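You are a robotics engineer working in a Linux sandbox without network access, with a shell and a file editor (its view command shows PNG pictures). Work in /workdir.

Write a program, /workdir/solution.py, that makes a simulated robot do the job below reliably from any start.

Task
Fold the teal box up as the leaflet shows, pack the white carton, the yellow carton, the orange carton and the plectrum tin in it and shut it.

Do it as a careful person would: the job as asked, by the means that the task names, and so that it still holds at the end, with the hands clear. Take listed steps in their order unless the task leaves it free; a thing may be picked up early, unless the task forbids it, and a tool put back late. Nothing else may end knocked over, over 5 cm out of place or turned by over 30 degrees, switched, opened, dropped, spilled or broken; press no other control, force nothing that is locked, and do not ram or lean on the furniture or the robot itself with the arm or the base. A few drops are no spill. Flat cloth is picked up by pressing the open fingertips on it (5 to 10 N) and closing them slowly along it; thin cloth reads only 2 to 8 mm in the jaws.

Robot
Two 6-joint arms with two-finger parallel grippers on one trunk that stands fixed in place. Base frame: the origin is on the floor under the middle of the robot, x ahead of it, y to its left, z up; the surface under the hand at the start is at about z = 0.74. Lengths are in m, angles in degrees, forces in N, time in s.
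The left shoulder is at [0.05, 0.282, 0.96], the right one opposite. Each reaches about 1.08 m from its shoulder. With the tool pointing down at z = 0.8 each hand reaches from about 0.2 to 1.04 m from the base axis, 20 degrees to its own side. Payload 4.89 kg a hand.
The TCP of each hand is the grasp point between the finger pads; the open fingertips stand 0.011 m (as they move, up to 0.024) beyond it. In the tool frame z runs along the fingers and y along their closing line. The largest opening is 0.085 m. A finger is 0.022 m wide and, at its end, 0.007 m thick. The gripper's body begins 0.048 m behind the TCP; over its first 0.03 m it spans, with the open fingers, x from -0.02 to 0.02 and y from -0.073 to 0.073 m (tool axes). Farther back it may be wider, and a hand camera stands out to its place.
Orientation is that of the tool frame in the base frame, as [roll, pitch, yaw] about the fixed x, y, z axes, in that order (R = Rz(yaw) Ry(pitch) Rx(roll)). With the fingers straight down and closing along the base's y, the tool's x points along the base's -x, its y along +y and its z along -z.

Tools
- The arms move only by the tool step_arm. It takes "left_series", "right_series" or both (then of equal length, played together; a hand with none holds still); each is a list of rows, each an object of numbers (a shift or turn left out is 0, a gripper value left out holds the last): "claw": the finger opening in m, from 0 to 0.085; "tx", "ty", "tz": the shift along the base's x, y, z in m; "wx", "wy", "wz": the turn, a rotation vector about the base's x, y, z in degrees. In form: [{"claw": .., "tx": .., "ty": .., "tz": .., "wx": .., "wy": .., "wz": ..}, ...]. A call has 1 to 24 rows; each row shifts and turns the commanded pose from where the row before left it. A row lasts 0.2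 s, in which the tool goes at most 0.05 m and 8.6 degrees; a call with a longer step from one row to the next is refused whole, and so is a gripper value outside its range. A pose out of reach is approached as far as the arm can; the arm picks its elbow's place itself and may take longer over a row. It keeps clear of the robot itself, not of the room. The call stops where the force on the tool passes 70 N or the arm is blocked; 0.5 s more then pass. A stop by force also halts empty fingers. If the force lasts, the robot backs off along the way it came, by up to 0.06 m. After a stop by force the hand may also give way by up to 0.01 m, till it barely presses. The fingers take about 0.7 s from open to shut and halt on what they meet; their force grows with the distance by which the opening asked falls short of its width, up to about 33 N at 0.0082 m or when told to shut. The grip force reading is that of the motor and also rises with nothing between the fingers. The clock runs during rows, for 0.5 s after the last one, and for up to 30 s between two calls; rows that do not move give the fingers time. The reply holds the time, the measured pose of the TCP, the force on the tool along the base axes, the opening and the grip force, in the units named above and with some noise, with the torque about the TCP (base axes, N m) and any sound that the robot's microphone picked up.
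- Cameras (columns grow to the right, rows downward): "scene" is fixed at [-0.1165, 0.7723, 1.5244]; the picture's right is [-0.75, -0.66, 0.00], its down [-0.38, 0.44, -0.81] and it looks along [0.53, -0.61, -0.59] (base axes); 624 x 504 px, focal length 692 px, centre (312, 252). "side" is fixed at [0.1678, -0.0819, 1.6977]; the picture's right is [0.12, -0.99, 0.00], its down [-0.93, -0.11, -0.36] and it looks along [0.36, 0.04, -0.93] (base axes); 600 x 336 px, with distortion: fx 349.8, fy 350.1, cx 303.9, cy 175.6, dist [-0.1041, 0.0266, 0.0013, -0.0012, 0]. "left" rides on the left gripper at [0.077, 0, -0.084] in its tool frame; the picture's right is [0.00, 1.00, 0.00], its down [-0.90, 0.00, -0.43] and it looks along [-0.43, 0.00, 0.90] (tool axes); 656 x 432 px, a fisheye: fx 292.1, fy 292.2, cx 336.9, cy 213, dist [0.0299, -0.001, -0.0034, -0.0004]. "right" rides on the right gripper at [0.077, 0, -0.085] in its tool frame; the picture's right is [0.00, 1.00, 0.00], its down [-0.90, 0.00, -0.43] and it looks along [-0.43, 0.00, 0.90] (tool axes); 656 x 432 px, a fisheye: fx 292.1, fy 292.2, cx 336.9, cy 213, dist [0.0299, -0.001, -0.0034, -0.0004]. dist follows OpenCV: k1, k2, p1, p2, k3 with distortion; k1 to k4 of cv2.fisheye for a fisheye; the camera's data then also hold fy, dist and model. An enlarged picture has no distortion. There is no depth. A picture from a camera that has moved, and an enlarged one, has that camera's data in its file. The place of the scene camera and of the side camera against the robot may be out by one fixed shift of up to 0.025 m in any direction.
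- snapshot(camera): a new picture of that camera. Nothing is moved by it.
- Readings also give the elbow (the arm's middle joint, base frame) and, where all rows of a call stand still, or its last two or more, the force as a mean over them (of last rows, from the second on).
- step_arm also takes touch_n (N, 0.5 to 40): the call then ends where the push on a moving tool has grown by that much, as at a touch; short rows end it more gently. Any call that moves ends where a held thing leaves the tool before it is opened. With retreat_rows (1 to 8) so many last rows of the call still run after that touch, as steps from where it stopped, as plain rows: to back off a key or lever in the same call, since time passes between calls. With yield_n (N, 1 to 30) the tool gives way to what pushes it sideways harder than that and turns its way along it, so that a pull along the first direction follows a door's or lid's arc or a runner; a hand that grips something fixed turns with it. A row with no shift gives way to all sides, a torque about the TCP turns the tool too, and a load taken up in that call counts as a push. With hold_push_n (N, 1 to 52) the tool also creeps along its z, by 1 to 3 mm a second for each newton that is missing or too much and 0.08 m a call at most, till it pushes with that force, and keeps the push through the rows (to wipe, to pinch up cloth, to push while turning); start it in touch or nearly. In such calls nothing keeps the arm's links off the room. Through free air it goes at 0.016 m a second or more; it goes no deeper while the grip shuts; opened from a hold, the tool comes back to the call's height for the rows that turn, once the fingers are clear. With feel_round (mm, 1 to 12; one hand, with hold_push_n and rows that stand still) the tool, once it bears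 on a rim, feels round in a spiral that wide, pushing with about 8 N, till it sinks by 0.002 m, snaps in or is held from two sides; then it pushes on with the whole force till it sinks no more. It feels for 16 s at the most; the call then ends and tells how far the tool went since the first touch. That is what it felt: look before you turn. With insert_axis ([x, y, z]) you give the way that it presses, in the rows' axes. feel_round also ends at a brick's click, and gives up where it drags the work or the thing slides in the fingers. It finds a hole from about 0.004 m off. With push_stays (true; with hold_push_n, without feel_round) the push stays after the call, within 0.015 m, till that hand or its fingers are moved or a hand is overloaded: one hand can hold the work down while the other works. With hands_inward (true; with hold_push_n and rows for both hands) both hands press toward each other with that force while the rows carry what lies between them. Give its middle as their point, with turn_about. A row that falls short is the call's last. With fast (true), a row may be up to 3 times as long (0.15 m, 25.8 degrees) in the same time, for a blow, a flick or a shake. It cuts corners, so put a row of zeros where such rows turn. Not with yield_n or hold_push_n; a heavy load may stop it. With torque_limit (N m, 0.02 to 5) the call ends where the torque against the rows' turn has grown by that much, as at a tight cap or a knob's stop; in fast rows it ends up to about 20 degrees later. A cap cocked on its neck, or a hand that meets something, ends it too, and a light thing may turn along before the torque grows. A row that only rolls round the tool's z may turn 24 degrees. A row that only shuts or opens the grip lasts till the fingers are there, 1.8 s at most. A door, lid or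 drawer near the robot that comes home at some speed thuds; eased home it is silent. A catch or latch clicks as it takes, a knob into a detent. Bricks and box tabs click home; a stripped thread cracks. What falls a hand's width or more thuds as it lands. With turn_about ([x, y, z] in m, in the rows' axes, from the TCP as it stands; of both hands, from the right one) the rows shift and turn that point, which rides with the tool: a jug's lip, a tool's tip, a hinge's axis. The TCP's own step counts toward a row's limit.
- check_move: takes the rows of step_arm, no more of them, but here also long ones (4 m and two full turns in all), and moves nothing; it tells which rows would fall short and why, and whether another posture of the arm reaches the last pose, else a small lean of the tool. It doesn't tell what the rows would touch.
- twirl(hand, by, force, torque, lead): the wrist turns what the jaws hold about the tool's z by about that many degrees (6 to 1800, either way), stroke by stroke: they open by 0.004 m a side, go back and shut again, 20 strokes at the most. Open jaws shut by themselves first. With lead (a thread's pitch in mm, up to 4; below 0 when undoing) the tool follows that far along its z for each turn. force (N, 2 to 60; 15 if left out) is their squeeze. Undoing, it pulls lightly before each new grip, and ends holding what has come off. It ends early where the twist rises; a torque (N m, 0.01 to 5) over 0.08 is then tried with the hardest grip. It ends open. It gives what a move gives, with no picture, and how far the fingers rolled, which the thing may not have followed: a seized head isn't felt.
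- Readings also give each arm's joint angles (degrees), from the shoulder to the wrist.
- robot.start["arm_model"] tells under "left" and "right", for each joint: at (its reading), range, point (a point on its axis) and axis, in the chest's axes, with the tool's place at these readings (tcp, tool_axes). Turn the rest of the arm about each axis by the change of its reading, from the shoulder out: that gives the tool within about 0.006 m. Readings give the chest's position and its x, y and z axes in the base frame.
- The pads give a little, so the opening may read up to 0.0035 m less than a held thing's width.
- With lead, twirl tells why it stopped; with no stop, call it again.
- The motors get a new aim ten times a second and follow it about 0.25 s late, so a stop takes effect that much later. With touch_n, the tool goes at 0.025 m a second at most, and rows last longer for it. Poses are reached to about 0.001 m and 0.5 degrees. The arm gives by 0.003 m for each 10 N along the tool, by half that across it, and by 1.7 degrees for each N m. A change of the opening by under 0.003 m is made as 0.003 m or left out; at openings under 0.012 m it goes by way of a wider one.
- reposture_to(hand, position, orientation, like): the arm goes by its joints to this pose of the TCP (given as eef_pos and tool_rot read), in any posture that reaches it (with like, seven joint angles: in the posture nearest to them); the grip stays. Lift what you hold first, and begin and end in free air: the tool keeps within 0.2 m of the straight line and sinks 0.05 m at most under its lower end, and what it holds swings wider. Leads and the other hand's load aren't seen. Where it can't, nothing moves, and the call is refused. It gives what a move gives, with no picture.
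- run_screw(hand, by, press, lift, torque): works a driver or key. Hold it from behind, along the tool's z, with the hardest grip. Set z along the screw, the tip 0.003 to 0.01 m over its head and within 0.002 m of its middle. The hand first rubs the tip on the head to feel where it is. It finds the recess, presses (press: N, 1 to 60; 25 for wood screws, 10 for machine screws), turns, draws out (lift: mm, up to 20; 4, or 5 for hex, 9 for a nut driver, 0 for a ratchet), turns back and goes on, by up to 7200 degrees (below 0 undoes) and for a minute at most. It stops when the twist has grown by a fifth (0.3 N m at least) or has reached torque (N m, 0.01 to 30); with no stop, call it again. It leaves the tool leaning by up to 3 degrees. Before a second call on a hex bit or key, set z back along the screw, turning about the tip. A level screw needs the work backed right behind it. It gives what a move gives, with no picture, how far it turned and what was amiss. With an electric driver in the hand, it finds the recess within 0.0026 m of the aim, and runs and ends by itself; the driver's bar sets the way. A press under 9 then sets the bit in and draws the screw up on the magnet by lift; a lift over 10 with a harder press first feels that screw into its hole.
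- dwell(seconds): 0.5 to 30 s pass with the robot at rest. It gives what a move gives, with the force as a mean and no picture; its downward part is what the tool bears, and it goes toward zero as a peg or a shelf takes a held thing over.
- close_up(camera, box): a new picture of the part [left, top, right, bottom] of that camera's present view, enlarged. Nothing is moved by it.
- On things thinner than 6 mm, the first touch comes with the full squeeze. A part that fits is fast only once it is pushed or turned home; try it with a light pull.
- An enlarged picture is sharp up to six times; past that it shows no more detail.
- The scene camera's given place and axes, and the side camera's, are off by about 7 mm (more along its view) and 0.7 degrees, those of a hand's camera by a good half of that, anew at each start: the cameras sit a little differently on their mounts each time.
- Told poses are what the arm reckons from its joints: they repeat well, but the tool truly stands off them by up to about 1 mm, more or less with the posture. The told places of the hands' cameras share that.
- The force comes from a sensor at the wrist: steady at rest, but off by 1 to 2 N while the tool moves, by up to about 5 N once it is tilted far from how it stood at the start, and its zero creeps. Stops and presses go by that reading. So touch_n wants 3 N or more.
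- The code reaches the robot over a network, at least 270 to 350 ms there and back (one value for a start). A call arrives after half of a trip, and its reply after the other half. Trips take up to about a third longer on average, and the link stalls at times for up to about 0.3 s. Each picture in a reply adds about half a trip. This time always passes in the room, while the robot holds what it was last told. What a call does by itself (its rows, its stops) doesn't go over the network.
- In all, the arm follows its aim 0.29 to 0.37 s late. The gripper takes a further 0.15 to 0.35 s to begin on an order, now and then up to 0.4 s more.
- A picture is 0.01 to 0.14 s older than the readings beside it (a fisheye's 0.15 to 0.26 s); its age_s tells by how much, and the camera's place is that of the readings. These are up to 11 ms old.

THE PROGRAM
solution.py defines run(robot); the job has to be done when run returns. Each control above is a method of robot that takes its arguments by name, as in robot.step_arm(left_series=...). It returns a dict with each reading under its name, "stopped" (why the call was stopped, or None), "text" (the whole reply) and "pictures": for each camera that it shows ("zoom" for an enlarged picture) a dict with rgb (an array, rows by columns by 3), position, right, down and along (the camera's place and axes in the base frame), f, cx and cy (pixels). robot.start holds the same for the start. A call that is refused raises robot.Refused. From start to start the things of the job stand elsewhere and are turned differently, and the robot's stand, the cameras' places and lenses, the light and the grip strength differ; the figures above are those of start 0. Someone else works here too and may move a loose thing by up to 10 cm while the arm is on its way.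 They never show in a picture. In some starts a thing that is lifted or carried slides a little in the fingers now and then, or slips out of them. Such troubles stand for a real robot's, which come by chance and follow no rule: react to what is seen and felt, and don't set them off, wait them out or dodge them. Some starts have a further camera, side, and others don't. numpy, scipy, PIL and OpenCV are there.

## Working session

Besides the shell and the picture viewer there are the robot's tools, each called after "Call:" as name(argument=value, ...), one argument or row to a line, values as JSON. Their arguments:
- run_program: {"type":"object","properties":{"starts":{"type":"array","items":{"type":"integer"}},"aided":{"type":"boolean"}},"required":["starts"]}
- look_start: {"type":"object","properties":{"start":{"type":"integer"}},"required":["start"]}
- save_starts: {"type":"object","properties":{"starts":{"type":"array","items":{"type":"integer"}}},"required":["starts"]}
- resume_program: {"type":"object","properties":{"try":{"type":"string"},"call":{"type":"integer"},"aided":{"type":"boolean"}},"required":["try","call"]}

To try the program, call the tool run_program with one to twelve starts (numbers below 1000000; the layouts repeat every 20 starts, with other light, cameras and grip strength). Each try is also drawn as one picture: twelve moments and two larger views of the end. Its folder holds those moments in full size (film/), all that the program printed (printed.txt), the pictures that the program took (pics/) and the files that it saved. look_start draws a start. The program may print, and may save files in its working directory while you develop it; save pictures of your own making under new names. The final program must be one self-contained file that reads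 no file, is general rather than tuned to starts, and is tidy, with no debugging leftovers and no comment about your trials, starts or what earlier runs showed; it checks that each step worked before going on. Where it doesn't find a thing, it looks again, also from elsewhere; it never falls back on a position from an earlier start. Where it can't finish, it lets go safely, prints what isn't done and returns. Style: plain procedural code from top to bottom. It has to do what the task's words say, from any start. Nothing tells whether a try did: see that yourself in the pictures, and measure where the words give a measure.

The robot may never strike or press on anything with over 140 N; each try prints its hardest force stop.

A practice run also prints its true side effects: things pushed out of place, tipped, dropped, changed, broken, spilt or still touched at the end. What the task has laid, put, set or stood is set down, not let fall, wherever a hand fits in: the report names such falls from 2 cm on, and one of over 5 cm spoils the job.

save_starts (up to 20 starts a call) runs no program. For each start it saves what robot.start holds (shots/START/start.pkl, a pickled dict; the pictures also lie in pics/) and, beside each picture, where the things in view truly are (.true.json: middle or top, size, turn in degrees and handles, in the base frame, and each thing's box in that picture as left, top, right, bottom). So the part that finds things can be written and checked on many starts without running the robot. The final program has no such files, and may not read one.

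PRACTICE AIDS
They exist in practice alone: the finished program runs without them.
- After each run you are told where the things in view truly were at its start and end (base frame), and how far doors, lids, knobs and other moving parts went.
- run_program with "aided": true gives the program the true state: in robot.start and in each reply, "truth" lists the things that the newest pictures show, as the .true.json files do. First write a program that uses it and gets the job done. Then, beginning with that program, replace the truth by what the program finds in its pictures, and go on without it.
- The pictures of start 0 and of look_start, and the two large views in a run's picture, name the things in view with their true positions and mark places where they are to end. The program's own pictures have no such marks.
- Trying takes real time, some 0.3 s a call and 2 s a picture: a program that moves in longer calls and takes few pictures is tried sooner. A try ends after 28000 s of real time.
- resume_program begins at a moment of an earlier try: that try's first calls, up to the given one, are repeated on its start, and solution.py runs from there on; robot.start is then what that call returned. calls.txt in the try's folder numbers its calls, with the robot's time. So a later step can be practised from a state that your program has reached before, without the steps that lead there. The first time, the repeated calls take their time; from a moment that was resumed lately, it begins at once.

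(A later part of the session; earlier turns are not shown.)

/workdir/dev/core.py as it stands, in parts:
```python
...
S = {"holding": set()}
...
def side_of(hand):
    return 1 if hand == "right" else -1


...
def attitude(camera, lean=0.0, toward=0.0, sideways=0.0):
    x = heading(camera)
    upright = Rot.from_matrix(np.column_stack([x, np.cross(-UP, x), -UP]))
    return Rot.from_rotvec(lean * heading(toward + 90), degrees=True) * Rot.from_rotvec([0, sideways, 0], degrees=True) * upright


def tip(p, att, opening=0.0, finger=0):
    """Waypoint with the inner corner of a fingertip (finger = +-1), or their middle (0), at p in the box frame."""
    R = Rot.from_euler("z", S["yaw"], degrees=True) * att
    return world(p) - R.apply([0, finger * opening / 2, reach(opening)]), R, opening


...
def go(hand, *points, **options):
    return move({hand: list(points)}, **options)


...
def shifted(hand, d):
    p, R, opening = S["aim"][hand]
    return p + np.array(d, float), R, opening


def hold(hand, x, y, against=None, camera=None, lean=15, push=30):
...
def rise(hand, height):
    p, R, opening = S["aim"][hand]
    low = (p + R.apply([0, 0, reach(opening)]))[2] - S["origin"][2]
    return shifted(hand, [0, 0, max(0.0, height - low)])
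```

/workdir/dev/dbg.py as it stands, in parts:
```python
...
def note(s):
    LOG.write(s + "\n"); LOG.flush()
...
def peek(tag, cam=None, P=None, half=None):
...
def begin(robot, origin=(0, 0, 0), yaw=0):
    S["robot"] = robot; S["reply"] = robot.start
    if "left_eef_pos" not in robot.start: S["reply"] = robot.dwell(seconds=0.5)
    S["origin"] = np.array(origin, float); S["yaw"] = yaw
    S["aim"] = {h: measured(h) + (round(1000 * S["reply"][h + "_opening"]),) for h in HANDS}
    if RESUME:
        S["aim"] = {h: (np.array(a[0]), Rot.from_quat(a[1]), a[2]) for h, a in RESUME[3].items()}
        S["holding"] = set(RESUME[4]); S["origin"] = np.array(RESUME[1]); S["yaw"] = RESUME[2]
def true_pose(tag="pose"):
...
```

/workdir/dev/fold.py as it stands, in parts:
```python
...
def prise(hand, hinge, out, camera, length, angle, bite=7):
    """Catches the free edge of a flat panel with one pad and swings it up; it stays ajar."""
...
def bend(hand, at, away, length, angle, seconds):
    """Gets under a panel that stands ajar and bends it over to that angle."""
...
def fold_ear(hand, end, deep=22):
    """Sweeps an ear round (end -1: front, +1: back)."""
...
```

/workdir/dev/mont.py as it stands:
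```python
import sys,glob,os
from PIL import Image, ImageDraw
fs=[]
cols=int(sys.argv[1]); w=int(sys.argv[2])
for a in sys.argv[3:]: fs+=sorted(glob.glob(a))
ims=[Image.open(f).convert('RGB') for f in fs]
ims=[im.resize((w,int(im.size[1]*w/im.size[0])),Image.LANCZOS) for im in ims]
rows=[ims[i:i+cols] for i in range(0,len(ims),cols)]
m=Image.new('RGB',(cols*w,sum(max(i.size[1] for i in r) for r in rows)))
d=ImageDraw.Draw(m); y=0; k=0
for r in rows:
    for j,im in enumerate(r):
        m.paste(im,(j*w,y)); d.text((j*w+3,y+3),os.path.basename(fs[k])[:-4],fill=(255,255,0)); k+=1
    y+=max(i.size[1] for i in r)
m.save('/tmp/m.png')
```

```bash
cd /workdir; cat dev/dbg.py; echo ------; cat dev/e1.py; echo ------; cat dev/e2.py; echo -----; cat dev/mk.sh; echo ----; cat dev/last.sh; echo ----; cat dev/dry.py; echo; cat dev/util.py
```

```text
import json
np.set_printoptions(precision=1, suppress=True, linewidth=200)
LOG = open("log.txt", "w")
def note(s):
    LOG.write(s + "\n"); LOG.flush()
def local(p):
    return Rot.from_euler("z", -S["yaw"], degrees=True).apply(p - S["origin"])
def log_call(paths, options):
    r = S["reply"]; s = f"t={r['t']}"
    for h in paths:
        p, R = measured(h); o = 1000 * r[h + "_opening"]
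        s += f" {h[0]} tip {local(p + R.apply([0, 0, reach(min(o,85))]))} err {local(p) - local(S['aim'][h][0])} F {local(force(h) + S['origin'])} o {o:.1f}"
    for h in S["holding"] - set(paths): s += f" | hold {local(force(h) + S['origin'])}"
    if r["stopped"]: s += " STOP " + r["stopped"][:110]
    extra = [l for l in r["text"].split("\n") if not l.startswith(("left", "right", "chest", "t:", "stopped"))]
    note(s + " " + " ".join(extra)[:200])
    mark()
def peek(tag, cam=None, P=None, half=None):
    cam = cam or S.get("peekcam", "scene")
    if cam == "none": return
    cams = S.setdefault("cams", {k: v for k, v in S["robot"].start["pictures"].items() if k in ("scene", "side")})
    if cam not in cams: cams[cam] = S["robot"].snapshot(camera=cam)["pictures"][cam]
    c = cams[cam]
    d = world(S.get("peekat", [0, 0, 30]) if P is None else P) / 1000 - c["position"]; z = d @ c["along"]
    u = c["cx"] + c["f"] * (d @ c["right"]) / z; v = c["cy"] + c["f"] * (d @ c["down"]) / z
    s = (half or S.get("peekhalf", 0.17)) * c["f"] / z; H, W = c["rgb"].shape[:2]
    r = S["robot"].close_up(camera=cam, box=[int(max(0, u - s)), int(max(0, v - s * H / W)), int(min(W, u + s)), int(min(H, v + s * H / W))])
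    T = {t["name"]: t for t in r.get("truth", [])}
    b = T.get("teal box")
    ab = lambda n: "".join(w[0].upper() for w in n.split()[2:]) if n != "teal box lid" else "LID"
    note(f"  <{tag}> {(b['centre'], b['yaw'], b['tilt']) if b else None} " + " ".join(f"{ab(n)}={t['now']}" for n, t in T.items() if abs(t.get('now', 0)) > 0.3))
    return T
def mark():
    with open("aims.txt", "a") as f:
        f.write(json.dumps([S["reply"]["t"], S["origin"].tolist(), S["yaw"], {h: [S["aim"][h][0].tolist(), S["aim"][h][1].as_quat().tolist(), S["aim"][h][2]] for h in HANDS}, sorted(S["holding"])]) + "\n")
def begin(robot, origin=(0, 0, 0), yaw=0):
    S["robot"] = robot; S["reply"] = robot.start
    if "left_eef_pos" not in robot.start: S["reply"] = robot.dwell(seconds=0.5)
    S["origin"] = np.array(origin, float); S["yaw"] = yaw
    S["aim"] = {h: measured(h) + (round(1000 * S["reply"][h + "_opening"]),) for h in HANDS}
    if RESUME:
        S["aim"] = {h: (np.array(a[0]), Rot.from_quat(a[1]), a[2]) for h, a in RESUME[3].items()}
        S["holding"] = set(RESUME[4]); S["origin"] = np.array(RESUME[1]); S["yaw"] = RESUME[2]
def true_pose(tag="pose"):
    T = peek(tag)
    b = T["teal box"]
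    yaws = []
    for n, t in T.items():
        if "axis" in t and any(k in n for k in ("front wall", "back wall")):
            yaws.append(np.degrees(np.arctan2(t["axis"][1], t["axis"][0])))
    yaw = b["yaw"]
    d = [(y - yaw + 90) % 180 - 90 for y in yaws]
    S["yaw"] = yaw + (np.clip(np.mean(d), -0.5, 0.5) if d else 0) / 2
    S["origin"] = np.array([1000 * b["centre"][0], 1000 * b["centre"][1], 740.0])
    mark()
    return T
------
def run(robot):
    begin(robot, [545, 79.3, 740], -90.3)
    move({"left": [tip([-20, 10, 120], attitude(180, 15, 180))], "right": [tip([150, 30, 120], attitude(-90, 9, 0), 36)]})
    go("left", tip([0, 0, 15], attitude(180, 15, 180)), *paced(5, [tip([0, 0, 4], attitude(180, 15, 180))]))
    go("left", S["aim"]["left"], shifted("left", [32, 0, 0]), step=8, hold_push_n=10, insert_axis=[0, 0, -1])
    S["aim"]["left"] = shifted("left", [0, 0, -3]); S["holding"].add("left")
    true_pose()
    hold("left", -35, 0, 0)
    fold_side("right")
    go("left", rise("left", 75), tip([-150, 0, 80], attitude(-90, 9, 180), 36))
    hold("right", 35, 0, 180)
    true_pose()
    fold_side("left")
    fold_ear("left", -1)
    go("right", rise("right", 75), tip([130, -80, 80], attitude(-90, 0, 0), 60))
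    hold("left", -35, 0)
    true_pose()
    fold_ear("right", -1)
    hold("left", -42, -88, -90, -90, 22)
    start_roll("right")
    hold("left", -48, 20, -90)
    true_pose()
    raise_front("right")
    roll_front("right")
------
def run(robot):
    begin(robot)
    roll_front("right")
-----
# mk.sh exp [run-number call]
cd /workdir; cat dev/core.py dev/fold.py dev/dbg.py dev/${1:-e1}.py > solution.py
python3 - "$2" "$3" >> solution.py <<'P'
import sys,glob,json
r,c=sys.argv[1:3]
if not r: print("RESUME = None")
else:
    d=glob.glob(f'/workdir/runs/{int(r):03d}_*')[0]
    t=[float(l.split()[1]) for l in open(d+'/calls.txt') if l.split()[0]==c][0]
    a=[json.loads(l) for l in open(d+'/aims.txt')]
    print("RESUME =",[x for x in a if x[0]<=t+0.06][-1]); print(d,t,file=sys.stderr)
P
python3 -m pyflakes solution.py 2>/dev/null; python3 -c "import ast;ast.parse(open('solution.py').read())"
----
cd /workdir; d=$(ls -d runs/* | tail -1); date; cut -c1-220 $d/log.txt; python3 dev/mont.py ${1:-5} ${2:-320} "$d/pics/*zoom.png"
----
"""Dry run of solution.py with a kinematic stand-in: reports hand-hand clearance per call."""
import sys, runpy, os, numpy as np
from scipy.spatial.transform import Rotation as Rot
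from scipy.spatial import cKDTree
def boxpts(x, y, z, d=5):
    g = [np.linspace(a, b, max(2, int((b - a) / d) + 1)) for a, b in (x, y, z)]
    P = np.stack(np.meshgrid(*g, indexing='ij'), -1)
    m = np.ones(P.shape[:3], bool); m[1:-1, 1:-1, 1:-1] = False
    return P[m]
def model(o):
    r = np.sqrt(57.15**2 - (o / 2 - 5.2)**2) - 32.9; dz = r - 24; parts = {}
    for s in (-1, 1):
        P = [boxpts((-11, 11), (o/2, o/2 + 6.5), (-13 + dz, 24 + dz)), boxpts((-7, 7), (o/2, o/2 + 13), (-20 + dz, 18 + dz))]
        parts[f'finger{s}'] = np.vstack(P) * [1, s, 1]
        k = 30 + o / 2; L = 61 + 12 * o / 85
        P = [boxpts((-14 - 4 * t, 14 + 4 * t), (0 if t > .3 else o / 2, k + (L - k) * t), (z - 2, z + 2)) for t in np.linspace(0, 1, 9) for z in [(-18 + dz) * (1 - t) + (-58 + dz / 2) * t]]
        P.append(boxpts((-18, 18), (0, L), (-70, -58)))
        parts[f'link{s}'] = np.vstack(P) * [1, s, 1]
    a = np.radians(np.arange(0, 360, 8))
    parts['body'] = np.vstack([np.c_[R * np.cos(a), R * np.sin(a), a * 0 + z] for z in np.arange(-300, -75, 6) for R in [38 if z > -165 else 46]])
    parts['camera'] = np.vstack([boxpts((58, 98), (-20, 20), (-114, -76)), boxpts((35, 70), (-10, 10), (-135, -105))])
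    parts['smallbox'] = boxpts((-56, -30), (-22, 22), (-120, -78))
    return np.vstack(list(parts.values())), sum([[k] * len(v) for k, v in parts.items()], [])
cache = {}
class Refused(Exception): pass
class Fake:
    Refused = Refused
    def __init__(s):
        s.p = {'left': np.array([500., 250, 1066]), 'right': np.array([520., -200, 1070])}
        s.R = {h: Rot.from_euler('xyz', [180, 0, 180], degrees=True) for h in s.p}; s.o = {h: 85. for h in s.p}; s.t = 0; s.n = 0
        s.start = s.reply(); s.start['pictures'] = {}
    def reply(s, stopped=None):
        r = {'t': round(s.t, 1), 'stopped': stopped, 'text': ''}
        for h in s.p:
            r.update({h + '_eef_pos': s.p[h] / 1000, h + '_tool_rot': s.R[h].as_euler('xyz', degrees=True), h + '_opening': max(s.o[h], 0) / 1000, h + '_ft_force': [0, 0, 0], h + '_gripper_force': 0})
        return r
    def pts(s, h):
        k = int(round(s.o[h] / 5) * 5)
        if k not in cache: cache[k] = model(k)
        return s.R[h].apply(cache[k][0]) + s.p[h], cache[k][1]
    def dwell(s, seconds): s.t += seconds; return s.reply()
    def step_arm(s, left_series=None, right_series=None, **k):
        rows = {h: r for h, r in (('left', left_series), ('right', right_series)) if r}; best = (999,); stop = None
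        n = len(next(iter(rows.values()))); assert 1 <= n <= 24
        for i in range(n):
            for h, r in rows.items():
                r = r[i]; d = np.array([r.get(a, 0) for a in ('tx', 'ty', 'tz')]); w = np.array([r.get(a, 0) for a in ('wx', 'wy', 'wz')])
                assert np.linalg.norm(d) <= 0.05001 * (3 if k.get('fast') else 1), r
                s.p[h] = s.p[h] + 1000 * d; s.R[h] = Rot.from_rotvec(w, degrees=True) * s.R[h]; s.o[h] = 1000 * r.get('claw', s.o[h] / 1000)
                if k.get('touch_n') and s.pts(h)[0][:, 2].min() < 740: stop = 'touch'
            s.t += 0.2
            (A, na), (B, nb) = s.pts('left'), s.pts('right')
            d, j = cKDTree(A).query(B, distance_upper_bound=40); m = d.argmin()
            if d[m] < best[0]: best = (round(d[m]), f'row {i + 1}/{n}', 'L ' + na[j[m]], 'R ' + nb[m])
            if stop: break
        if k.get('push_stays'):
            for h in rows: s.p[h] = s.p[h] + 0.45 * k['hold_push_n'] * np.array(k['insert_axis'])
        s.t += 1; s.n += 1
        if best[0] < LIM:
            f = sys._getframe(); st = []
            while f: 
                if f.f_code.co_filename.endswith('solution.py') and f.f_code.co_name not in ('move', 'go'): st.append(f'{f.f_code.co_name}:{f.f_lineno}')
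                f = f.f_back
            print(s.n, best, ' < '.join(st))
        return s.reply(stop)
LIM = float(sys.argv[1]) if len(sys.argv) > 1 else 15
os.chdir('/tmp')
g = runpy.run_path('/workdir/solution.py'); G = g['run'].__globals__
G['peek'] = lambda *a, **k: {}; G['true_pose'] = lambda *a, **k: {}; G['pushed'] = lambda *a: 14
for k in ('relocate',):
    if k in G: G[k] = lambda *a, **k: None
f = Fake()
if G.get('RESUME'):
    for h, a in G['RESUME'][3].items(): f.p[h] = np.array(a[0]); f.R[h] = Rot.from_quat(a[1]); f.o[h] = a[2]
    f.start = f.reply()
g['run'](f); print('calls', f.n, 'time', round(f.t))

import numpy as np, json, cv2, glob, pickle
from PIL import Image
def load(png):
    c=json.load(open(png[:-4]+'.json'))
    for k in ('position','right','down','along','dist'):
        if k in c: c[k]=np.array(c[k],float)
    c['rgb']=np.array(Image.open(png).convert('RGB'))
    return c
def project(c,P):
    P=np.asarray(P,float); d=P-c['position']
    x=d@c['right']; y=d@c['down']; z=d@c['along']
    fy=c.get('fy',c['f'])
    m=c.get('model')
    if m=='fisheye':
        r=np.hypot(x,y)+1e-12; th=np.arctan2(r,z); k=c['dist']
        td=th*(1+k[0]*th**2+k[1]*th**4+k[2]*th**6+k[3]*th**8)
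        u=x/r*td; v=y/r*td
    else:
        u=x/z; v=y/z
        if m=='radial':
            k1,k2,p1,p2,k3=c['dist']; r2=u*u+v*v; g=1+k1*r2+k2*r2**2+k3*r2**3
            u,v=u*g+2*p1*u*v+p2*(r2+2*u*u), v*g+p1*(r2+2*v*v)+2*p2*u*v
    return np.stack([c['cx']+c['f']*u,c['cy']+fy*v],-1)
def ortho(c,origin,yaw,xr,yr,res,z):
    xs=np.arange(xr[0],xr[1],res); ys=np.arange(yr[1],yr[0],-res)
    X,Y=np.meshgrid(xs,ys); a=np.radians(yaw)
    P=np.stack([origin[0]+X*np.cos(a)-Y*np.sin(a),origin[1]+X*np.sin(a)+Y*np.cos(a),np.full_like(X,z)],-1)
    uv=project(c,P).astype(np.float32)
    return cv2.remap(c['rgb'],uv[...,0],uv[...,1],cv2.INTER_CUBIC)
```

View /workdir/start0/pics/000_scene.png

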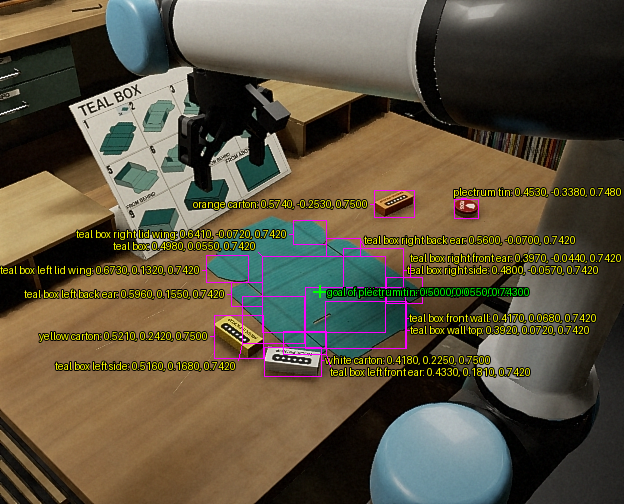

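```bash
cd /workdir; sh dev/mk.sh e2 24 69; python3 dev/dry.py 15
```

```text
3 (11, 'row 10/10', 'L smallbox', 'R link1') roll_front:246 < run:330
4 (6, 'row 1/3', 'L smallbox', 'R link1') roll_front:255 < run:330
6 (10, 'row 3/5', 'L smallbox', 'R link1') roll_front:258 < run:330
calls 13 time 29/workdir/runs/024_start14 160.0
```

Call:
resume_program(
  try="runs/024_start14",
  call=69,
  aided=true,
)

```text
start 14: the program ran to its end; ended at 199 s after 23 calls; force stops 0; side effects: none; picture: runs/028_start14/film.png
truly, at the start (base frame, m): teal box middle [0.545, 0.079, 0.741], turned -90.0 degrees; white carton middle [0.551, 0.324, 0.75], turned 2.0 degrees; teal box inside top [0.546, 0.079, 0.743], turned -90.0 degrees; yellow carton middle [0.644, 0.361, 0.75], turned -96.0 degrees; orange carton middle [0.617, -0.242, 0.75], turned 21.0 degrees; plectrum tin middle [0.573, -0.141, 0.748], turned -16.0 degrees; teal box left side middle [0.545, 0.194, 0.741], turned to 0.0 degrees (shut 90.0, open 0.0); teal box left back ear middle [0.626, 0.193, 0.741], turned to 0.0 degrees (shut 90.0, open 0.0); teal box left front ear middle [0.461, 0.194, 0.741], turned to -0.0 degrees (shut 90.0, open 0.0); teal box left lid wing middle [0.706, 0.182, 0.741], turned to 0.0 degrees (shut 90.0, open 0.0); teal box right back ear middle [0.625, -0.035, 0.741], turned to 0.0 degrees (shut 90.0, open 0.0); teal box right lid wing middle [0.705, -0.025, 0.741], turned to 0.0 degrees (shut 90.0, open 0.0); teal box right side middle [0.544, -0.035, 0.741], turned to 0.0 degrees (shut 90.0, open 0.0); teal box back wall middle [0.626, 0.079, 0.741], turned to -0.0 degrees (shut 90.0, open 0.0); teal box front wall middle [0.463, 0.08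, 0.741], turned to -0.0 degrees (shut 90.0, open 0.0); teal box right front ear middle [0.46, -0.034, 0.741], turned to -0.0 degrees (shut 90.0, open 0.0)
truly, at the end (base frame, m): teal box middle [0.574, 0.078, 0.742], turned -88.0 degrees; white carton middle [0.551, 0.324, 0.75], turned 2.0 degrees; teal box inside top [0.576, 0.078, 0.743], turned -88.0 degrees; yellow carton middle [0.644, 0.361, 0.75], turned -96.0 degrees; orange carton middle [0.617, -0.242, 0.75], turned 21.0 degrees; plectrum tin middle [0.573, -0.141, 0.748], turned -16.0 degrees; teal box left front ear middle [0.517, 0.14, 0.765], turned to 89.6 degrees (shut 90.0, open 0.0); teal box wall top middle [0.518, 0.077, 0.787], turned to 76.7 degrees (shut 90.0, open 0.0); teal box inner wall middle [0.522, 0.077, 0.766], turned to 102.1 degrees (shut 90.0, open 0.0); teal box front wall middle [0.515, 0.077, 0.764], turned to 89.5 degrees (shut 90.0, open 0.0); teal box left side middle [0.572, 0.17, 0.764], turned to 88.5 degrees (shut 90.0, open 0.0); teal box right side middle [0.577, -0.014, 0.764], turned to 88.5 degrees (shut 90.0, open 0.0); teal box right front ear middle [0.52, 0.013, 0.765], turned to 89.6 degrees (shut 90.0, open 0.0); teal box right back ear middle [0.658, -0.012, 0.764], turned to -0.6 degrees (shut 90.0, open 0.0); teal box left back ear middle [0.653, 0.173, 0.764], turned to -0.6 degrees (shut 90.0, open 0.0); teal box back wall middle [0.656, 0.08, 0.742], turned to -0.0 degrees (shut 90.0, open 0.0)
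truly, parts that move: teal box left side turns from 90 (shut) to 0 (open) degrees: 0 at the start, 0 to 91 on the way, 88.5 at the end; teal box left back ear turns from 90 (shut) to 0 (open) degrees: 0 at the start, -0.6 to 0 on the way, -0.6 at the end; teal box left front ear turns from 90 (shut) to 0 (open) degrees: -0 at the start, -0 to 92.5 on the way, 89.6 at the end; teal box left lid wing turns from 90 (shut) to 0 (open) degrees: 0 at the start, 0 to 0 on the way, 0 at the end; teal box right back ear turns from 90 (shut) to 0 (open) degrees: 0 at the start, -0.6 to 0 on the way, -0.6 at the end; teal box right lid wing turns from 90 (shut) to 0 (open) degrees: 0 at the start, 0 to 0 on the way, 0 at the end; teal box right side turns from 90 (shut) to 0 (open) degrees: 0 at the start, 0 to 90.8 on the way, 88.5 at the end; teal box back wall turns from 90 (shut) to 0 (open) degrees: -0 at the start, -0 to 0.1 on the way, -0 at the end
```

```bash
cd /workdir; sh dev/last.sh 4 400
```

```text
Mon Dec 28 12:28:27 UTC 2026
t=164.1 r tip [  30.7 -123.7   49.4] err [-0.3 -0.   0.5] F [-0.3 -0.1  1. ] o 0.0 | hold [ 0.3  2.2 31.1] 
t=167.6 r tip [ 30.7 -42.8  67.4] err [-0.2 -0.4  1.2] F [ 0.3 -4.4  3.4] o 0.0 | hold [-6.5  9.4 29.1] 
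  <up> ([0.582, 0.083, 0.741], -83.0, 0) IW=18.7 LS=78.7 WT=60.4 RFE=84.0 FW=69.2 LFE=84.2 LBE=-0.6 RS=78.3
t=171.9 r tip [ 29.9 -17.9  42.4] err [-1.   1.5  4.6] F [-2.1  0.5  7.8] o 0.0 | hold [-6.3  7.2 29. ] 
  <pinned> ([0.582, 0.083, 0.741], -83.0, 0) IW=24.4 LS=91.0 WT=90.7 RFE=91.6 FW=84.7 LFE=92.1 LBE=-0.6 RS=90.8 RBE=-0.6
t=174.1 l tip [-44.2  13.3  74.1] err [ 0.   0.  -0.4] F [-0.5 -0.3 -0.3] o 0.0 
t=176.2 l tip [-32.2 -45.9  35.7] err [-0.2  0.1 -0.1] F [-0.9  0.5  0.4] o 55.9 
t=178.3 l tip [-31.5 -41.   26.6] err [0.5 0.9 1. ] F [0.9 1.1 3.9] o 40.4 
  <straddled> ([0.582, 0.083, 0.741], -82.0, 0) LFE=89.4 IW=36.4 WT=89.3 FW=85.9 RFE=89.4 LS=90.9 RS=90.7 RBE=-0.6 LBE=-0.6
t=180.6 r tip [91.1 -9.8 98. ] err [0.  0.7 0.2] F [-0.2  0.9  0.4] o 0.0 
t=183.0 l tip [-32.4 -46.2  19. ] err [0. 0. 0.] F [0.7 1.9 4.2] o 29.5 STOP stopped in row 6 (left hand): the held thing left the tool; the commanded pose is now the measured one 
  <x> ([0.579, 0.083, 0.742], -83.0, 0) LFE=89.5 WT=97.4 IW=48.4 FW=88.3 LS=90.3 RS=90.3 RFE=89.5 LBE=-0.6 RBE=-0.6
grip 2.6
t=185.4 l tip [-32.1 -48.7  16.6] err [-0.   1.2  2.1] F [-0.9  1.5  5.6] o 23.2 
  <x> ([0.58, 0.083, 0.741], -83.0, 0) LFE=89.5 WT=97.8 IW=60.2 FW=88.7 LS=90.3 RS=90.3 RFE=89.5 LBE=-0.6 RBE=-0.6
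grip 2.7
t=188.6 l tip [-31.9 -50.2  16.5] err [0.1 2.4 4.2] F [-2.2  3.4 11.1] o 21.6 
  <x> ([0.578, 0.082, 0.741], -84.0, 0) LFE=89.5 WT=92.0 IW=67.9 FW=89.1 LS=89.4 RS=89.4 RFE=89.5 LBE=-0.6 RBE=-0.6
grip 19.5
t=191.8 l tip [-31.5 -53.3  16.7] err [0.3 2.3 5.8] F [-0.7  4.1 12.7] o 17.3 
  <x> ([0.576, 0.082, 0.741], -84.0, 0) LFE=89.5 WT=78.8 IW=88.9 FW=88.8 LS=88.5 RS=88.5 RFE=89.5 RBE=-0.6 LBE=-0.6
grip 24.9
t=194.3 l tip [-32.4 -54.8  15.3] err [-0.6  1.3  4.6] F [-1.2  0.9 13.2] o 9.2 
  <shut> ([0.575, 0.078, 0.742], -88.0, 0) LFE=89.6 WT=72.7 IW=107.6 FW=89.9 LS=88.4 RS=88.4 RFE=89.6 RBE=-0.6 LBE=-0.6
t=198.1 l tip [-32.7 -54.8  16.3] err [-0.7  1.3  4.7] F [-0.   0.2  0.7] o 30.4 
  <open> ([0.574, 0.078, 0.742], -88.0, 0) LFE=89.6 WT=76.7 IW=102.1 FW=89.5 LS=88.5 RS=88.5 RFE=89.6 RBE=-0.6 LBE=-0.6
```

View /tmp/m.png

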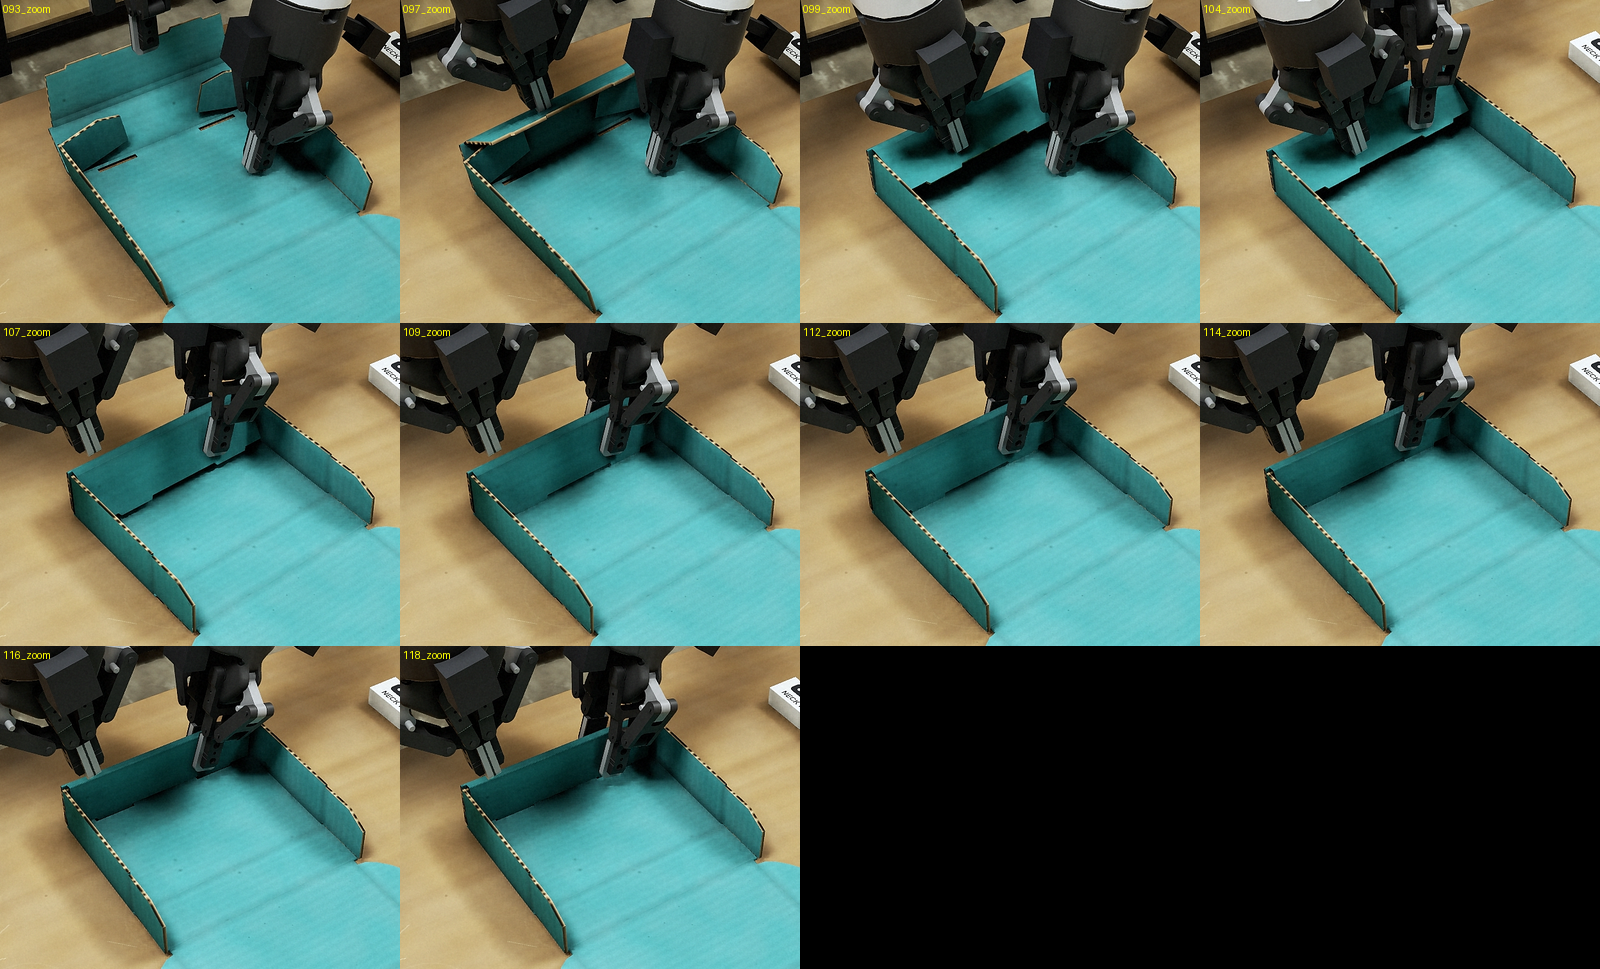

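```bash
cd /workdir; tail -30 runs/028_start14/calls.txt | cut -c1-300; ls runs/028_start14; grep -ril "click" runs/028_start14 | head; python3 dev/mont.py 2 800 "runs/028_start14/pics/116_zoom.png" "runs/028_start14/pics/118_zoom.png"
```

```text
63 148.3 s step_arm
64 150.7 s step_arm
65 151.1 s close_up
66 156.1 s step_arm
67 156.5 s close_up
68 159.6 s step_arm
69 160.0 s close_up
70 164.1 s step_arm
71 167.6 s step_arm
72 167.9 s snapshot
73 168.6 s close_up
74 171.9 s step_arm
75 172.2 s close_up
76 174.1 s step_arm
77 176.2 s step_arm
78 178.3 s step_arm
79 178.7 s close_up
80 180.6 s step_arm
81 183.0 s step_arm
82 183.4 s close_up
83 185.4 s step_arm
84 185.9 s close_up
85 188.6 s step_arm
86 189.0 s close_up
87 191.8 s step_arm
88 192.1 s close_up
89 194.3 s step_arm
90 194.8 s close_up
91 198.1 s step_arm
92 198.6 s close_up
aims.txt
calls.txt
film
film.png
log.txt
pics
printed.txt
solution.py
```

View /tmp/m.png

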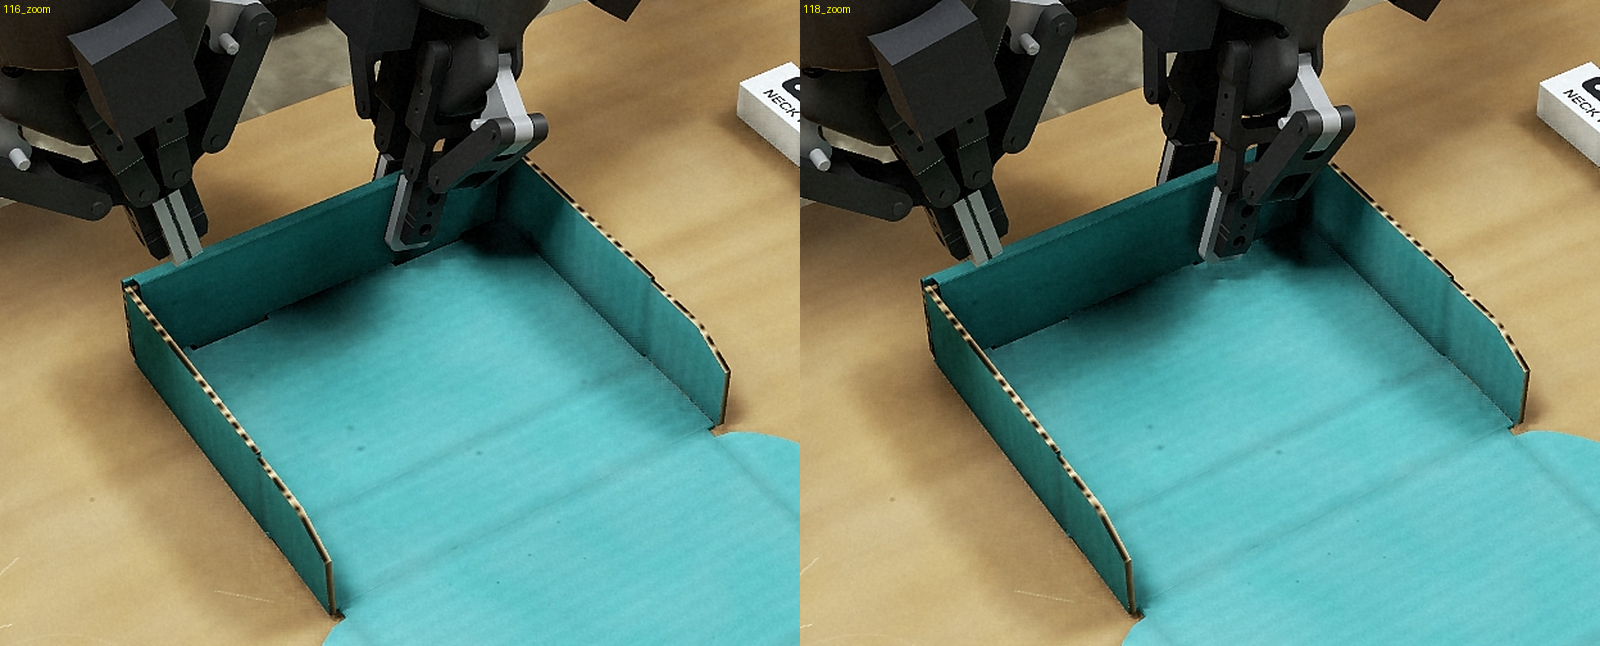

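```bash
cd /workdir; cat > dev/e2.py <<'E'
def run(robot):
    begin(robot)
    note(robot.start["text"])
    go("left", rise("left", 80), shifted("left", [0, 60, 80]))
    true_pose()
    att = attitude(180, 0, 0)
    for x in (-50, 50):
        go("left", tip([x, -54, 70], att), tip([x, -54, 52], att))
        for z in (46, 43, 40, 37):
            go("left", tip([x, -54, z], att), step=2, still=2)
            note(S["reply"]["text"][-300:])
            peek("pressed")
        go("left", tip([x, -54, 70], att))
        peek("free")
E
sh dev/mk.sh e2 28 92; python3 dev/dry.py 15
```

```text
8 (0, 'row 3/4', 'L link1', 'R link1') run:335
9 (0, 'row 1/5', 'L body', 'R link1') run:337
10 (1, 'row 4/4', 'L body', 'R link1') run:337
11 (1, 'row 4/4', 'L body', 'R link1') run:337
12 (1, 'row 4/4', 'L body', 'R link1') run:337
13 (0, 'row 1/1', 'L link1', 'R link1') run:340
calls 13 time 22/workdir/runs/028_start14 198.6
```

```bash
cd /workdir; sed -i 's/    true_pose()/    go("right", shifted("right", [0, -120, 0]))\n    true_pose()/' dev/e2.py; sh dev/mk.sh e2 28 92; python3 dev/dry.py 15
```

```text
calls 14 time 24/workdir/runs/028_start14 198.6
```

Call:
resume_program(
  try="runs/028_start14",
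  call=92,
  aided=true,
)

```text
start 14: the program ran to its end; ended at 231 s after 26 calls; force stops 0; side effects: none; picture: runs/029_start14/film.png
truly, at the start (base frame, m): teal box middle [0.545, 0.079, 0.741], turned -90.0 degrees; white carton middle [0.551, 0.324, 0.75], turned 2.0 degrees; teal box inside top [0.546, 0.079, 0.743], turned -90.0 degrees; yellow carton middle [0.644, 0.361, 0.75], turned -96.0 degrees; orange carton middle [0.617, -0.242, 0.75], turned 21.0 degrees; plectrum tin middle [0.573, -0.141, 0.748], turned -16.0 degrees; teal box left side middle [0.545, 0.194, 0.741], turned to 0.0 degrees (shut 90.0, open 0.0); teal box left back ear middle [0.626, 0.193, 0.741], turned to 0.0 degrees (shut 90.0, open 0.0); teal box left front ear middle [0.461, 0.194, 0.741], turned to -0.0 degrees (shut 90.0, open 0.0); teal box left lid wing middle [0.706, 0.182, 0.741], turned to 0.0 degrees (shut 90.0, open 0.0); teal box right back ear middle [0.625, -0.035, 0.741], turned to 0.0 degrees (shut 90.0, open 0.0); teal box right lid wing middle [0.705, -0.025, 0.741], turned to 0.0 degrees (shut 90.0, open 0.0); teal box right side middle [0.544, -0.035, 0.741], turned to 0.0 degrees (shut 90.0, open 0.0); teal box back wall middle [0.626, 0.079, 0.741], turned to -0.0 degrees (shut 90.0, open 0.0); teal box front wall middle [0.463, 0.08, 0.741], turned to -0.0 degrees (shut 90.0, open 0.0); teal box right front ear middle [0.46, -0.034, 0.741], turned to -0.0 degrees (shut 90.0, open 0.0)
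truly, at the end (base frame, m): teal box middle [0.575, 0.078, 0.742], turned -88.0 degrees; white carton middle [0.551, 0.324, 0.75], turned 2.0 degrees; teal box inside top [0.576, 0.078, 0.743], turned -88.0 degrees; yellow carton middle [0.644, 0.361, 0.75], turned -96.0 degrees; orange carton middle [0.617, -0.242, 0.75], turned 21.0 degrees; plectrum tin middle [0.573, -0.141, 0.748], turned -16.0 degrees; teal box wall top middle [0.519, 0.077, 0.787], turned to 89.5 degrees (shut 90.0, open 0.0); teal box right front ear middle [0.52, 0.013, 0.764], turned to 89.6 degrees (shut 90.0, open 0.0); teal box inner wall middle [0.522, 0.077, 0.764], turned to 89.6 degrees (shut 90.0, open 0.0); teal box front wall middle [0.515, 0.077, 0.764], turned to 89.3 degrees (shut 90.0, open 0.0); teal box right side middle [0.577, -0.014, 0.764], turned to 89.2 degrees (shut 90.0, open 0.0); teal box left front ear middle [0.517, 0.14, 0.764], turned to 89.6 degrees (shut 90.0, open 0.0); teal box right back ear middle [0.658, -0.012, 0.764], turned to -0.6 degrees (shut 90.0, open 0.0); teal box left side middle [0.572, 0.17, 0.764], turned to 89.2 degrees (shut 90.0, open 0.0); teal box back wall middle [0.656, 0.08, 0.742], turned to -0.0 degrees (shut 90.0, open 0.0); teal box left back ear middle [0.653, 0.172, 0.764], turned to -0.6 degrees (shut 90.0, open 0.0)
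truly, parts that move: teal box left side turns from 90 (shut) to 0 (open) degrees: 0 at the start, 0 to 91 on the way, 89.2 at the end; teal box left back ear turns from 90 (shut) to 0 (open) degrees: 0 at the start, -0.6 to 0 on the way, -0.6 at the end; teal box left front ear turns from 90 (shut) to 0 (open) degrees: -0 at the start, -0 to 92.5 on the way, 89.6 at the end; teal box left lid wing turns from 90 (shut) to 0 (open) degrees: 0 at the start, 0 to 0 on the way, 0 at the end; teal box right back ear turns from 90 (shut) to 0 (open) degrees: 0 at the start, -0.6 to 0 on the way, -0.6 at the end; teal box right lid wing turns from 90 (shut) to 0 (open) degrees: 0 at the start, 0 to 0 on the way, 0 at the end; teal box right side turns from 90 (shut) to 0 (open) degrees: 0 at the start, 0 to 90.8 on the way, 89.2 at the end; teal box back wall turns from 90 (shut) to 0 (open) degrees: -0 at the start, -0 to 0.1 on the way, -0 at the end
```

```bash
cd /workdir; sh dev/last.sh 4 400
```

```text
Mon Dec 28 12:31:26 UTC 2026
2.91 times; it has an f, cx and cy of its own
t=200.6 l tip [-92.4 -55.6  91. ] err [-0.2 -0.6 -0.5] F [-0.6  0.2  0.1] o 30.4 
t=202.4 r tip [211.1 -12.   98.2] err [0.1 0.8 0.4] F [-0.2  0.3  0.3] o 0.0 
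  <pose> ([0.574, 0.078, 0.742], -88.0, 0) LFE=89.6 LS=88.5 WT=76.7 IW=102.1 FW=89.5 RS=88.5 LBE=-0.6 RBE=-0.6 RFE=89.6
t=205.2 l tip [-49.4 -54.   51.1] err [ 0.7  0.1 -0.9] F [-0.1  0.   0.5] o 0.0 
t=207.2 l tip [-50.  -53.9  49.2] err [0.1 0.1 3.2] F [-1.  -1.   8.8] o 0.0 heard: click, click
.6
right_joint angles: [11.1, 20.8, 0.0, 111.2, 134.3, 78.2, 10.2]
right_elbow: [0.2069, -0.3839, 1.357]
left joints allow a turn about the tool's z of: [100.0, -240.0]
chest position: [-0.0002, -0.0001, 0.96]
chest axes: [[1.0, 0.0, 0.0002], [0.0, 1.0, 0.0], [-0.0002, 0.0, 1.0]]
heard: click, click
  <pressed> ([0.574, 0.078, 0.741], -88.0, 0) LFE=89.6 WT=81.2 IW=97.8 FW=89.5 LS=88.7 RFE=89.6 LBE=-0.6 RS=88.7 RBE=-0.6
t=209.8 l tip [-49.7 -53.1  48.8] err [0.3 0.8 5.8] F [-1.7 -0.9 14.8] o 0.0 
ht_gripper_force: 28.6
right_joint angles: [11.1, 20.9, 0.0, 111.2, 134.3, 78.2, 10.2]
right_elbow: [0.2069, -0.3839, 1.357]
left joints allow a turn about the tool's z of: [100.0, -240.0]
chest position: [-0.0003, -0.0001, 0.96]
chest axes: [[1.0, 0.0, 0.0003], [0.0, 1.0, 0.0], [-0.0003, 0.0, 1.0]]
  <pressed> ([0.574, 0.078, 0.741], -88.0, 0) LFE=90.7 WT=81.2 IW=97.8 FW=90.5 LS=88.8 RFE=90.7 LBE=-0.6 RS=88.8 RBE=-0.6
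t=212.3 l tip [-49.7 -52.9  48.4] err [0.4 1.  8.4] F [-3.4 -0.8 21.5] o 0.0 
ht_gripper_force: 28.4
right_joint angles: [11.1, 20.8, 0.0, 111.2, 134.3, 78.2, 10.2]
right_elbow: [0.2069, -0.3839, 1.357]
left joints allow a turn about the tool's z of: [100.0, -240.0]
chest position: [-0.0004, -0.0001, 0.96]
chest axes: [[1.0, 0.0, 0.0004], [0.0, 1.0, 0.0], [-0.0004, 0.0, 1.0]]
  <pressed> ([0.574, 0.078, 0.741], -88.0, 0) LFE=90.8 WT=85.2 IW=93.8 FW=90.6 LS=89.0 RFE=90.8 LBE=-0.6 RS=89.0 RBE=-0.6
t=214.7 l tip [-49.7 -52.6  47.9] err [ 0.4  1.3 10.9] F [-4.4 -2.6 28.9] o 0.0 
ht_gripper_force: 28.4
right_joint angles: [11.1, 20.9, 0.0, 111.2, 134.3, 78.2, 10.2]
right_elbow: [0.2069, -0.3839, 1.357]
left joints allow a turn about the tool's z of: [100.0, -240.0]
chest position: [-0.0006, -0.0001, 0.96]
chest axes: [[1.0, 0.0, 0.0006], [0.0, 1.0, 0.0], [-0.0006, 0.0, 1.0]]
  <pressed> ([0.575, 0.078, 0.741], -88.0, 0) LFE=90.7 WT=89.3 IW=89.8 FW=90.6 LS=89.2 RFE=90.7 LBE=-0.6 RS=89.2 RBE=-0.6
t=216.5 l tip [-49.7 -54.   69.6] err [ 0.4  0.1 -0.4] F [0.3 0.3 0.1] o 0.0 
  <free> ([0.574, 0.078, 0.742], -88.0, 0) WT=89.4 LFE=89.6 IW=89.7 FW=89.3 LS=89.2 RFE=89.6 RS=89.2 LBE=-0.6 RBE=-0.6
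t=219.0 l tip [ 50.3 -54.4  51.7] err [ 0.5 -0.4 -0.3] F [-0.6  0.   0.2] o 0.0 
t=221.1 l tip [ 50.1 -54.1  48.2] err [ 0.2 -0.1  2.2] F [-1.2 -2.1  7.2] o 0.0 
ht_gripper_force: 28.6
right_joint angles: [11.1, 20.8, 0.0, 111.2, 134.3, 78.2, 10.2]
right_elbow: [0.2069, -0.3839, 1.357]
left joints allow a turn about the tool's z of: [110.0, -230.0]
chest position: [-0.0002, -0.0001, 0.96]
chest axes: [[1.0, 0.0, 0.0002], [0.0, 1.0, 0.0], [-0.0002, 0.0, 1.0]]
  <pressed> ([0.574, 0.078, 0.742], -88.0, 0) RFE=89.6 WT=89.4 IW=89.7 FW=89.5 RS=89.2 LFE=89.6 RBE=-0.6 LS=89.2 LBE=-0.6
t=223.6 l tip [ 50.2 -53.   48.1] err [0.3 0.9 5.1] F [-2.4 -2.2 14. ] o 0.0 
per_force: 28.6
right_joint angles: [11.1, 20.9, 0.0, 111.2, 134.3, 78.2, 10.2]
right_elbow: [0.2069, -0.3839, 1.357]
left joints allow a turn about the tool's z of: [110.0, -230.0]
chest position: [-0.0003, -0.0001, 0.96]
chest axes: [[1.0, 0.0, 0.0003], [0.0, 1.0, -0.0001], [-0.0003, 0.0001, 1.0]]
  <pressed> ([0.575, 0.078, 0.742], -88.0, 0) RFE=90.0 WT=89.4 IW=89.6 FW=90.5 RS=89.2 LFE=90.0 RBE=-0.6 LS=89.2 LBE=-0.6
t=226.2 l tip [ 50.3 -53.   48. ] err [0.3 0.9 8. ] F [-1.7 -2.8 18.7] o 0.0 
ht_gripper_force: 28.7
right_joint angles: [11.1, 20.8, 0.0, 111.2, 134.3, 78.2, 10.2]
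right_elbow: [0.2069, -0.3839, 1.357]
left joints allow a turn about the tool's z of: [110.0, -230.0]
chest position: [-0.0004, -0.0001, 0.96]
chest axes: [[1.0, 0.0, 0.0004], [0.0, 1.0, 0.0], [-0.0004, 0.0, 1.0]]
  <pressed> ([0.575, 0.078, 0.741], -88.0, 0) RFE=90.1 WT=89.4 IW=89.6 FW=90.6 RS=89.2 LFE=90.1 RBE=-0.6 LS=89.2 LBE=-0.6
t=228.6 l tip [ 50.3 -52.9  48. ] err [ 0.3  1.  11. ] F [-2.9 -4.4 25.9] o 0.0 
ht_gripper_force: 28.6
right_joint angles: [11.1, 20.8, 0.0, 111.2, 134.3, 78.2, 10.2]
right_elbow: [0.2069, -0.3839, 1.357]
left joints allow a turn about the tool's z of: [110.0, -230.0]
chest position: [-0.0006, -0.0001, 0.96]
chest axes: [[1.0, 0.0, 0.0005], [0.0, 1.0, 0.0], [-0.0005, 0.0, 1.0]]
  <pressed> ([0.575, 0.078, 0.741], -88.0, 0) RFE=90.1 WT=89.4 IW=89.6 FW=90.6 RS=89.2 LFE=90.1 RBE=-0.6 LS=89.2 LBE=-0.6
t=230.4 l tip [ 50.4 -53.8  69.4] err [ 0.5  0.2 -0.6] F [-0.4  0.5  0.2] o 0.0 
  <free> ([0.575, 0.078, 0.742], -88.0, 0) WT=89.5 RFE=89.6 IW=89.6 FW=89.3 RS=89.2 LFE=89.6 RBE=-0.6 LS=89.2 LBE=-0.6
```

```bash
cd /workdir; cat >> dev/fold.py <<'E'


def fold_wing(hand):
    s = side_of(hand)
    at, away = prise(hand, (s * 87, 173), 90 - 90 * s, -90, 38, 45)
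    bend(hand, at, away, 38, 168, 2)


def fold_flap(hand):
    s = side_of(hand)
    at, away = prise(hand, (35 * s, 212), 90, 90 - 90 * s, 36.5, 45)
    bend(hand, at, away, 36.5, 172, 2)
E
cat > dev/e2.py <<'E'
def run(robot):
    begin(robot)
    S["peekat"] = [0, 110, 20]; S["peekhalf"] = 0.2
    go("left", rise("left", 80))
    hold("left", -45, 0)
    note(str([k for k in S["reply"]]))
    fold_ear("right", 1)
    hold("left", -45, 173, 0)
    true_pose()
    fold_wing("right")
    hold("left", -45, 150, 90, lean=22)
    true_pose()
    fold_flap("right")
    go("left", rise("left", 75), tip([-150, 173, 80], attitude(-90, 9, 180), 36))
    hold("right", 45, 160, 180)
    true_pose()
    fold_wing("left")
    hold("right", 45, 0)
    true_pose()
    fold_ear("left", 1)
E
sh dev/mk.sh e2 29 $(tail -1 runs/029_start14/calls.txt | cut -d' ' -f1); tail -1 runs/029_start14/calls.txt; python3 dev/dry.py 15
```

```text
118 230.8 s close_up
14 (8, 'row 24/24', 'L smallbox', 'R link1') bend:173 < fold_wing:275 < run:349
15 (8, 'row 3/3', 'L smallbox', 'R link1') bend:173 < fold_wing:275 < run:349
24 (11, 'row 24/24', 'L smallbox', 'R smallbox') bend:173 < fold_flap:281 < run:352
25 (11, 'row 3/3', 'L smallbox', 'R smallbox') bend:173 < fold_flap:281 < run:352
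34 (8, 'row 24/24', 'L link-1', 'R smallbox') bend:173 < fold_wing:275 < run:356
35 (8, 'row 3/3', 'L link-1', 'R smallbox') bend:173 < fold_wing:275 < run:356
calls 42 time 111/workdir/runs/029_start14 230.8
```

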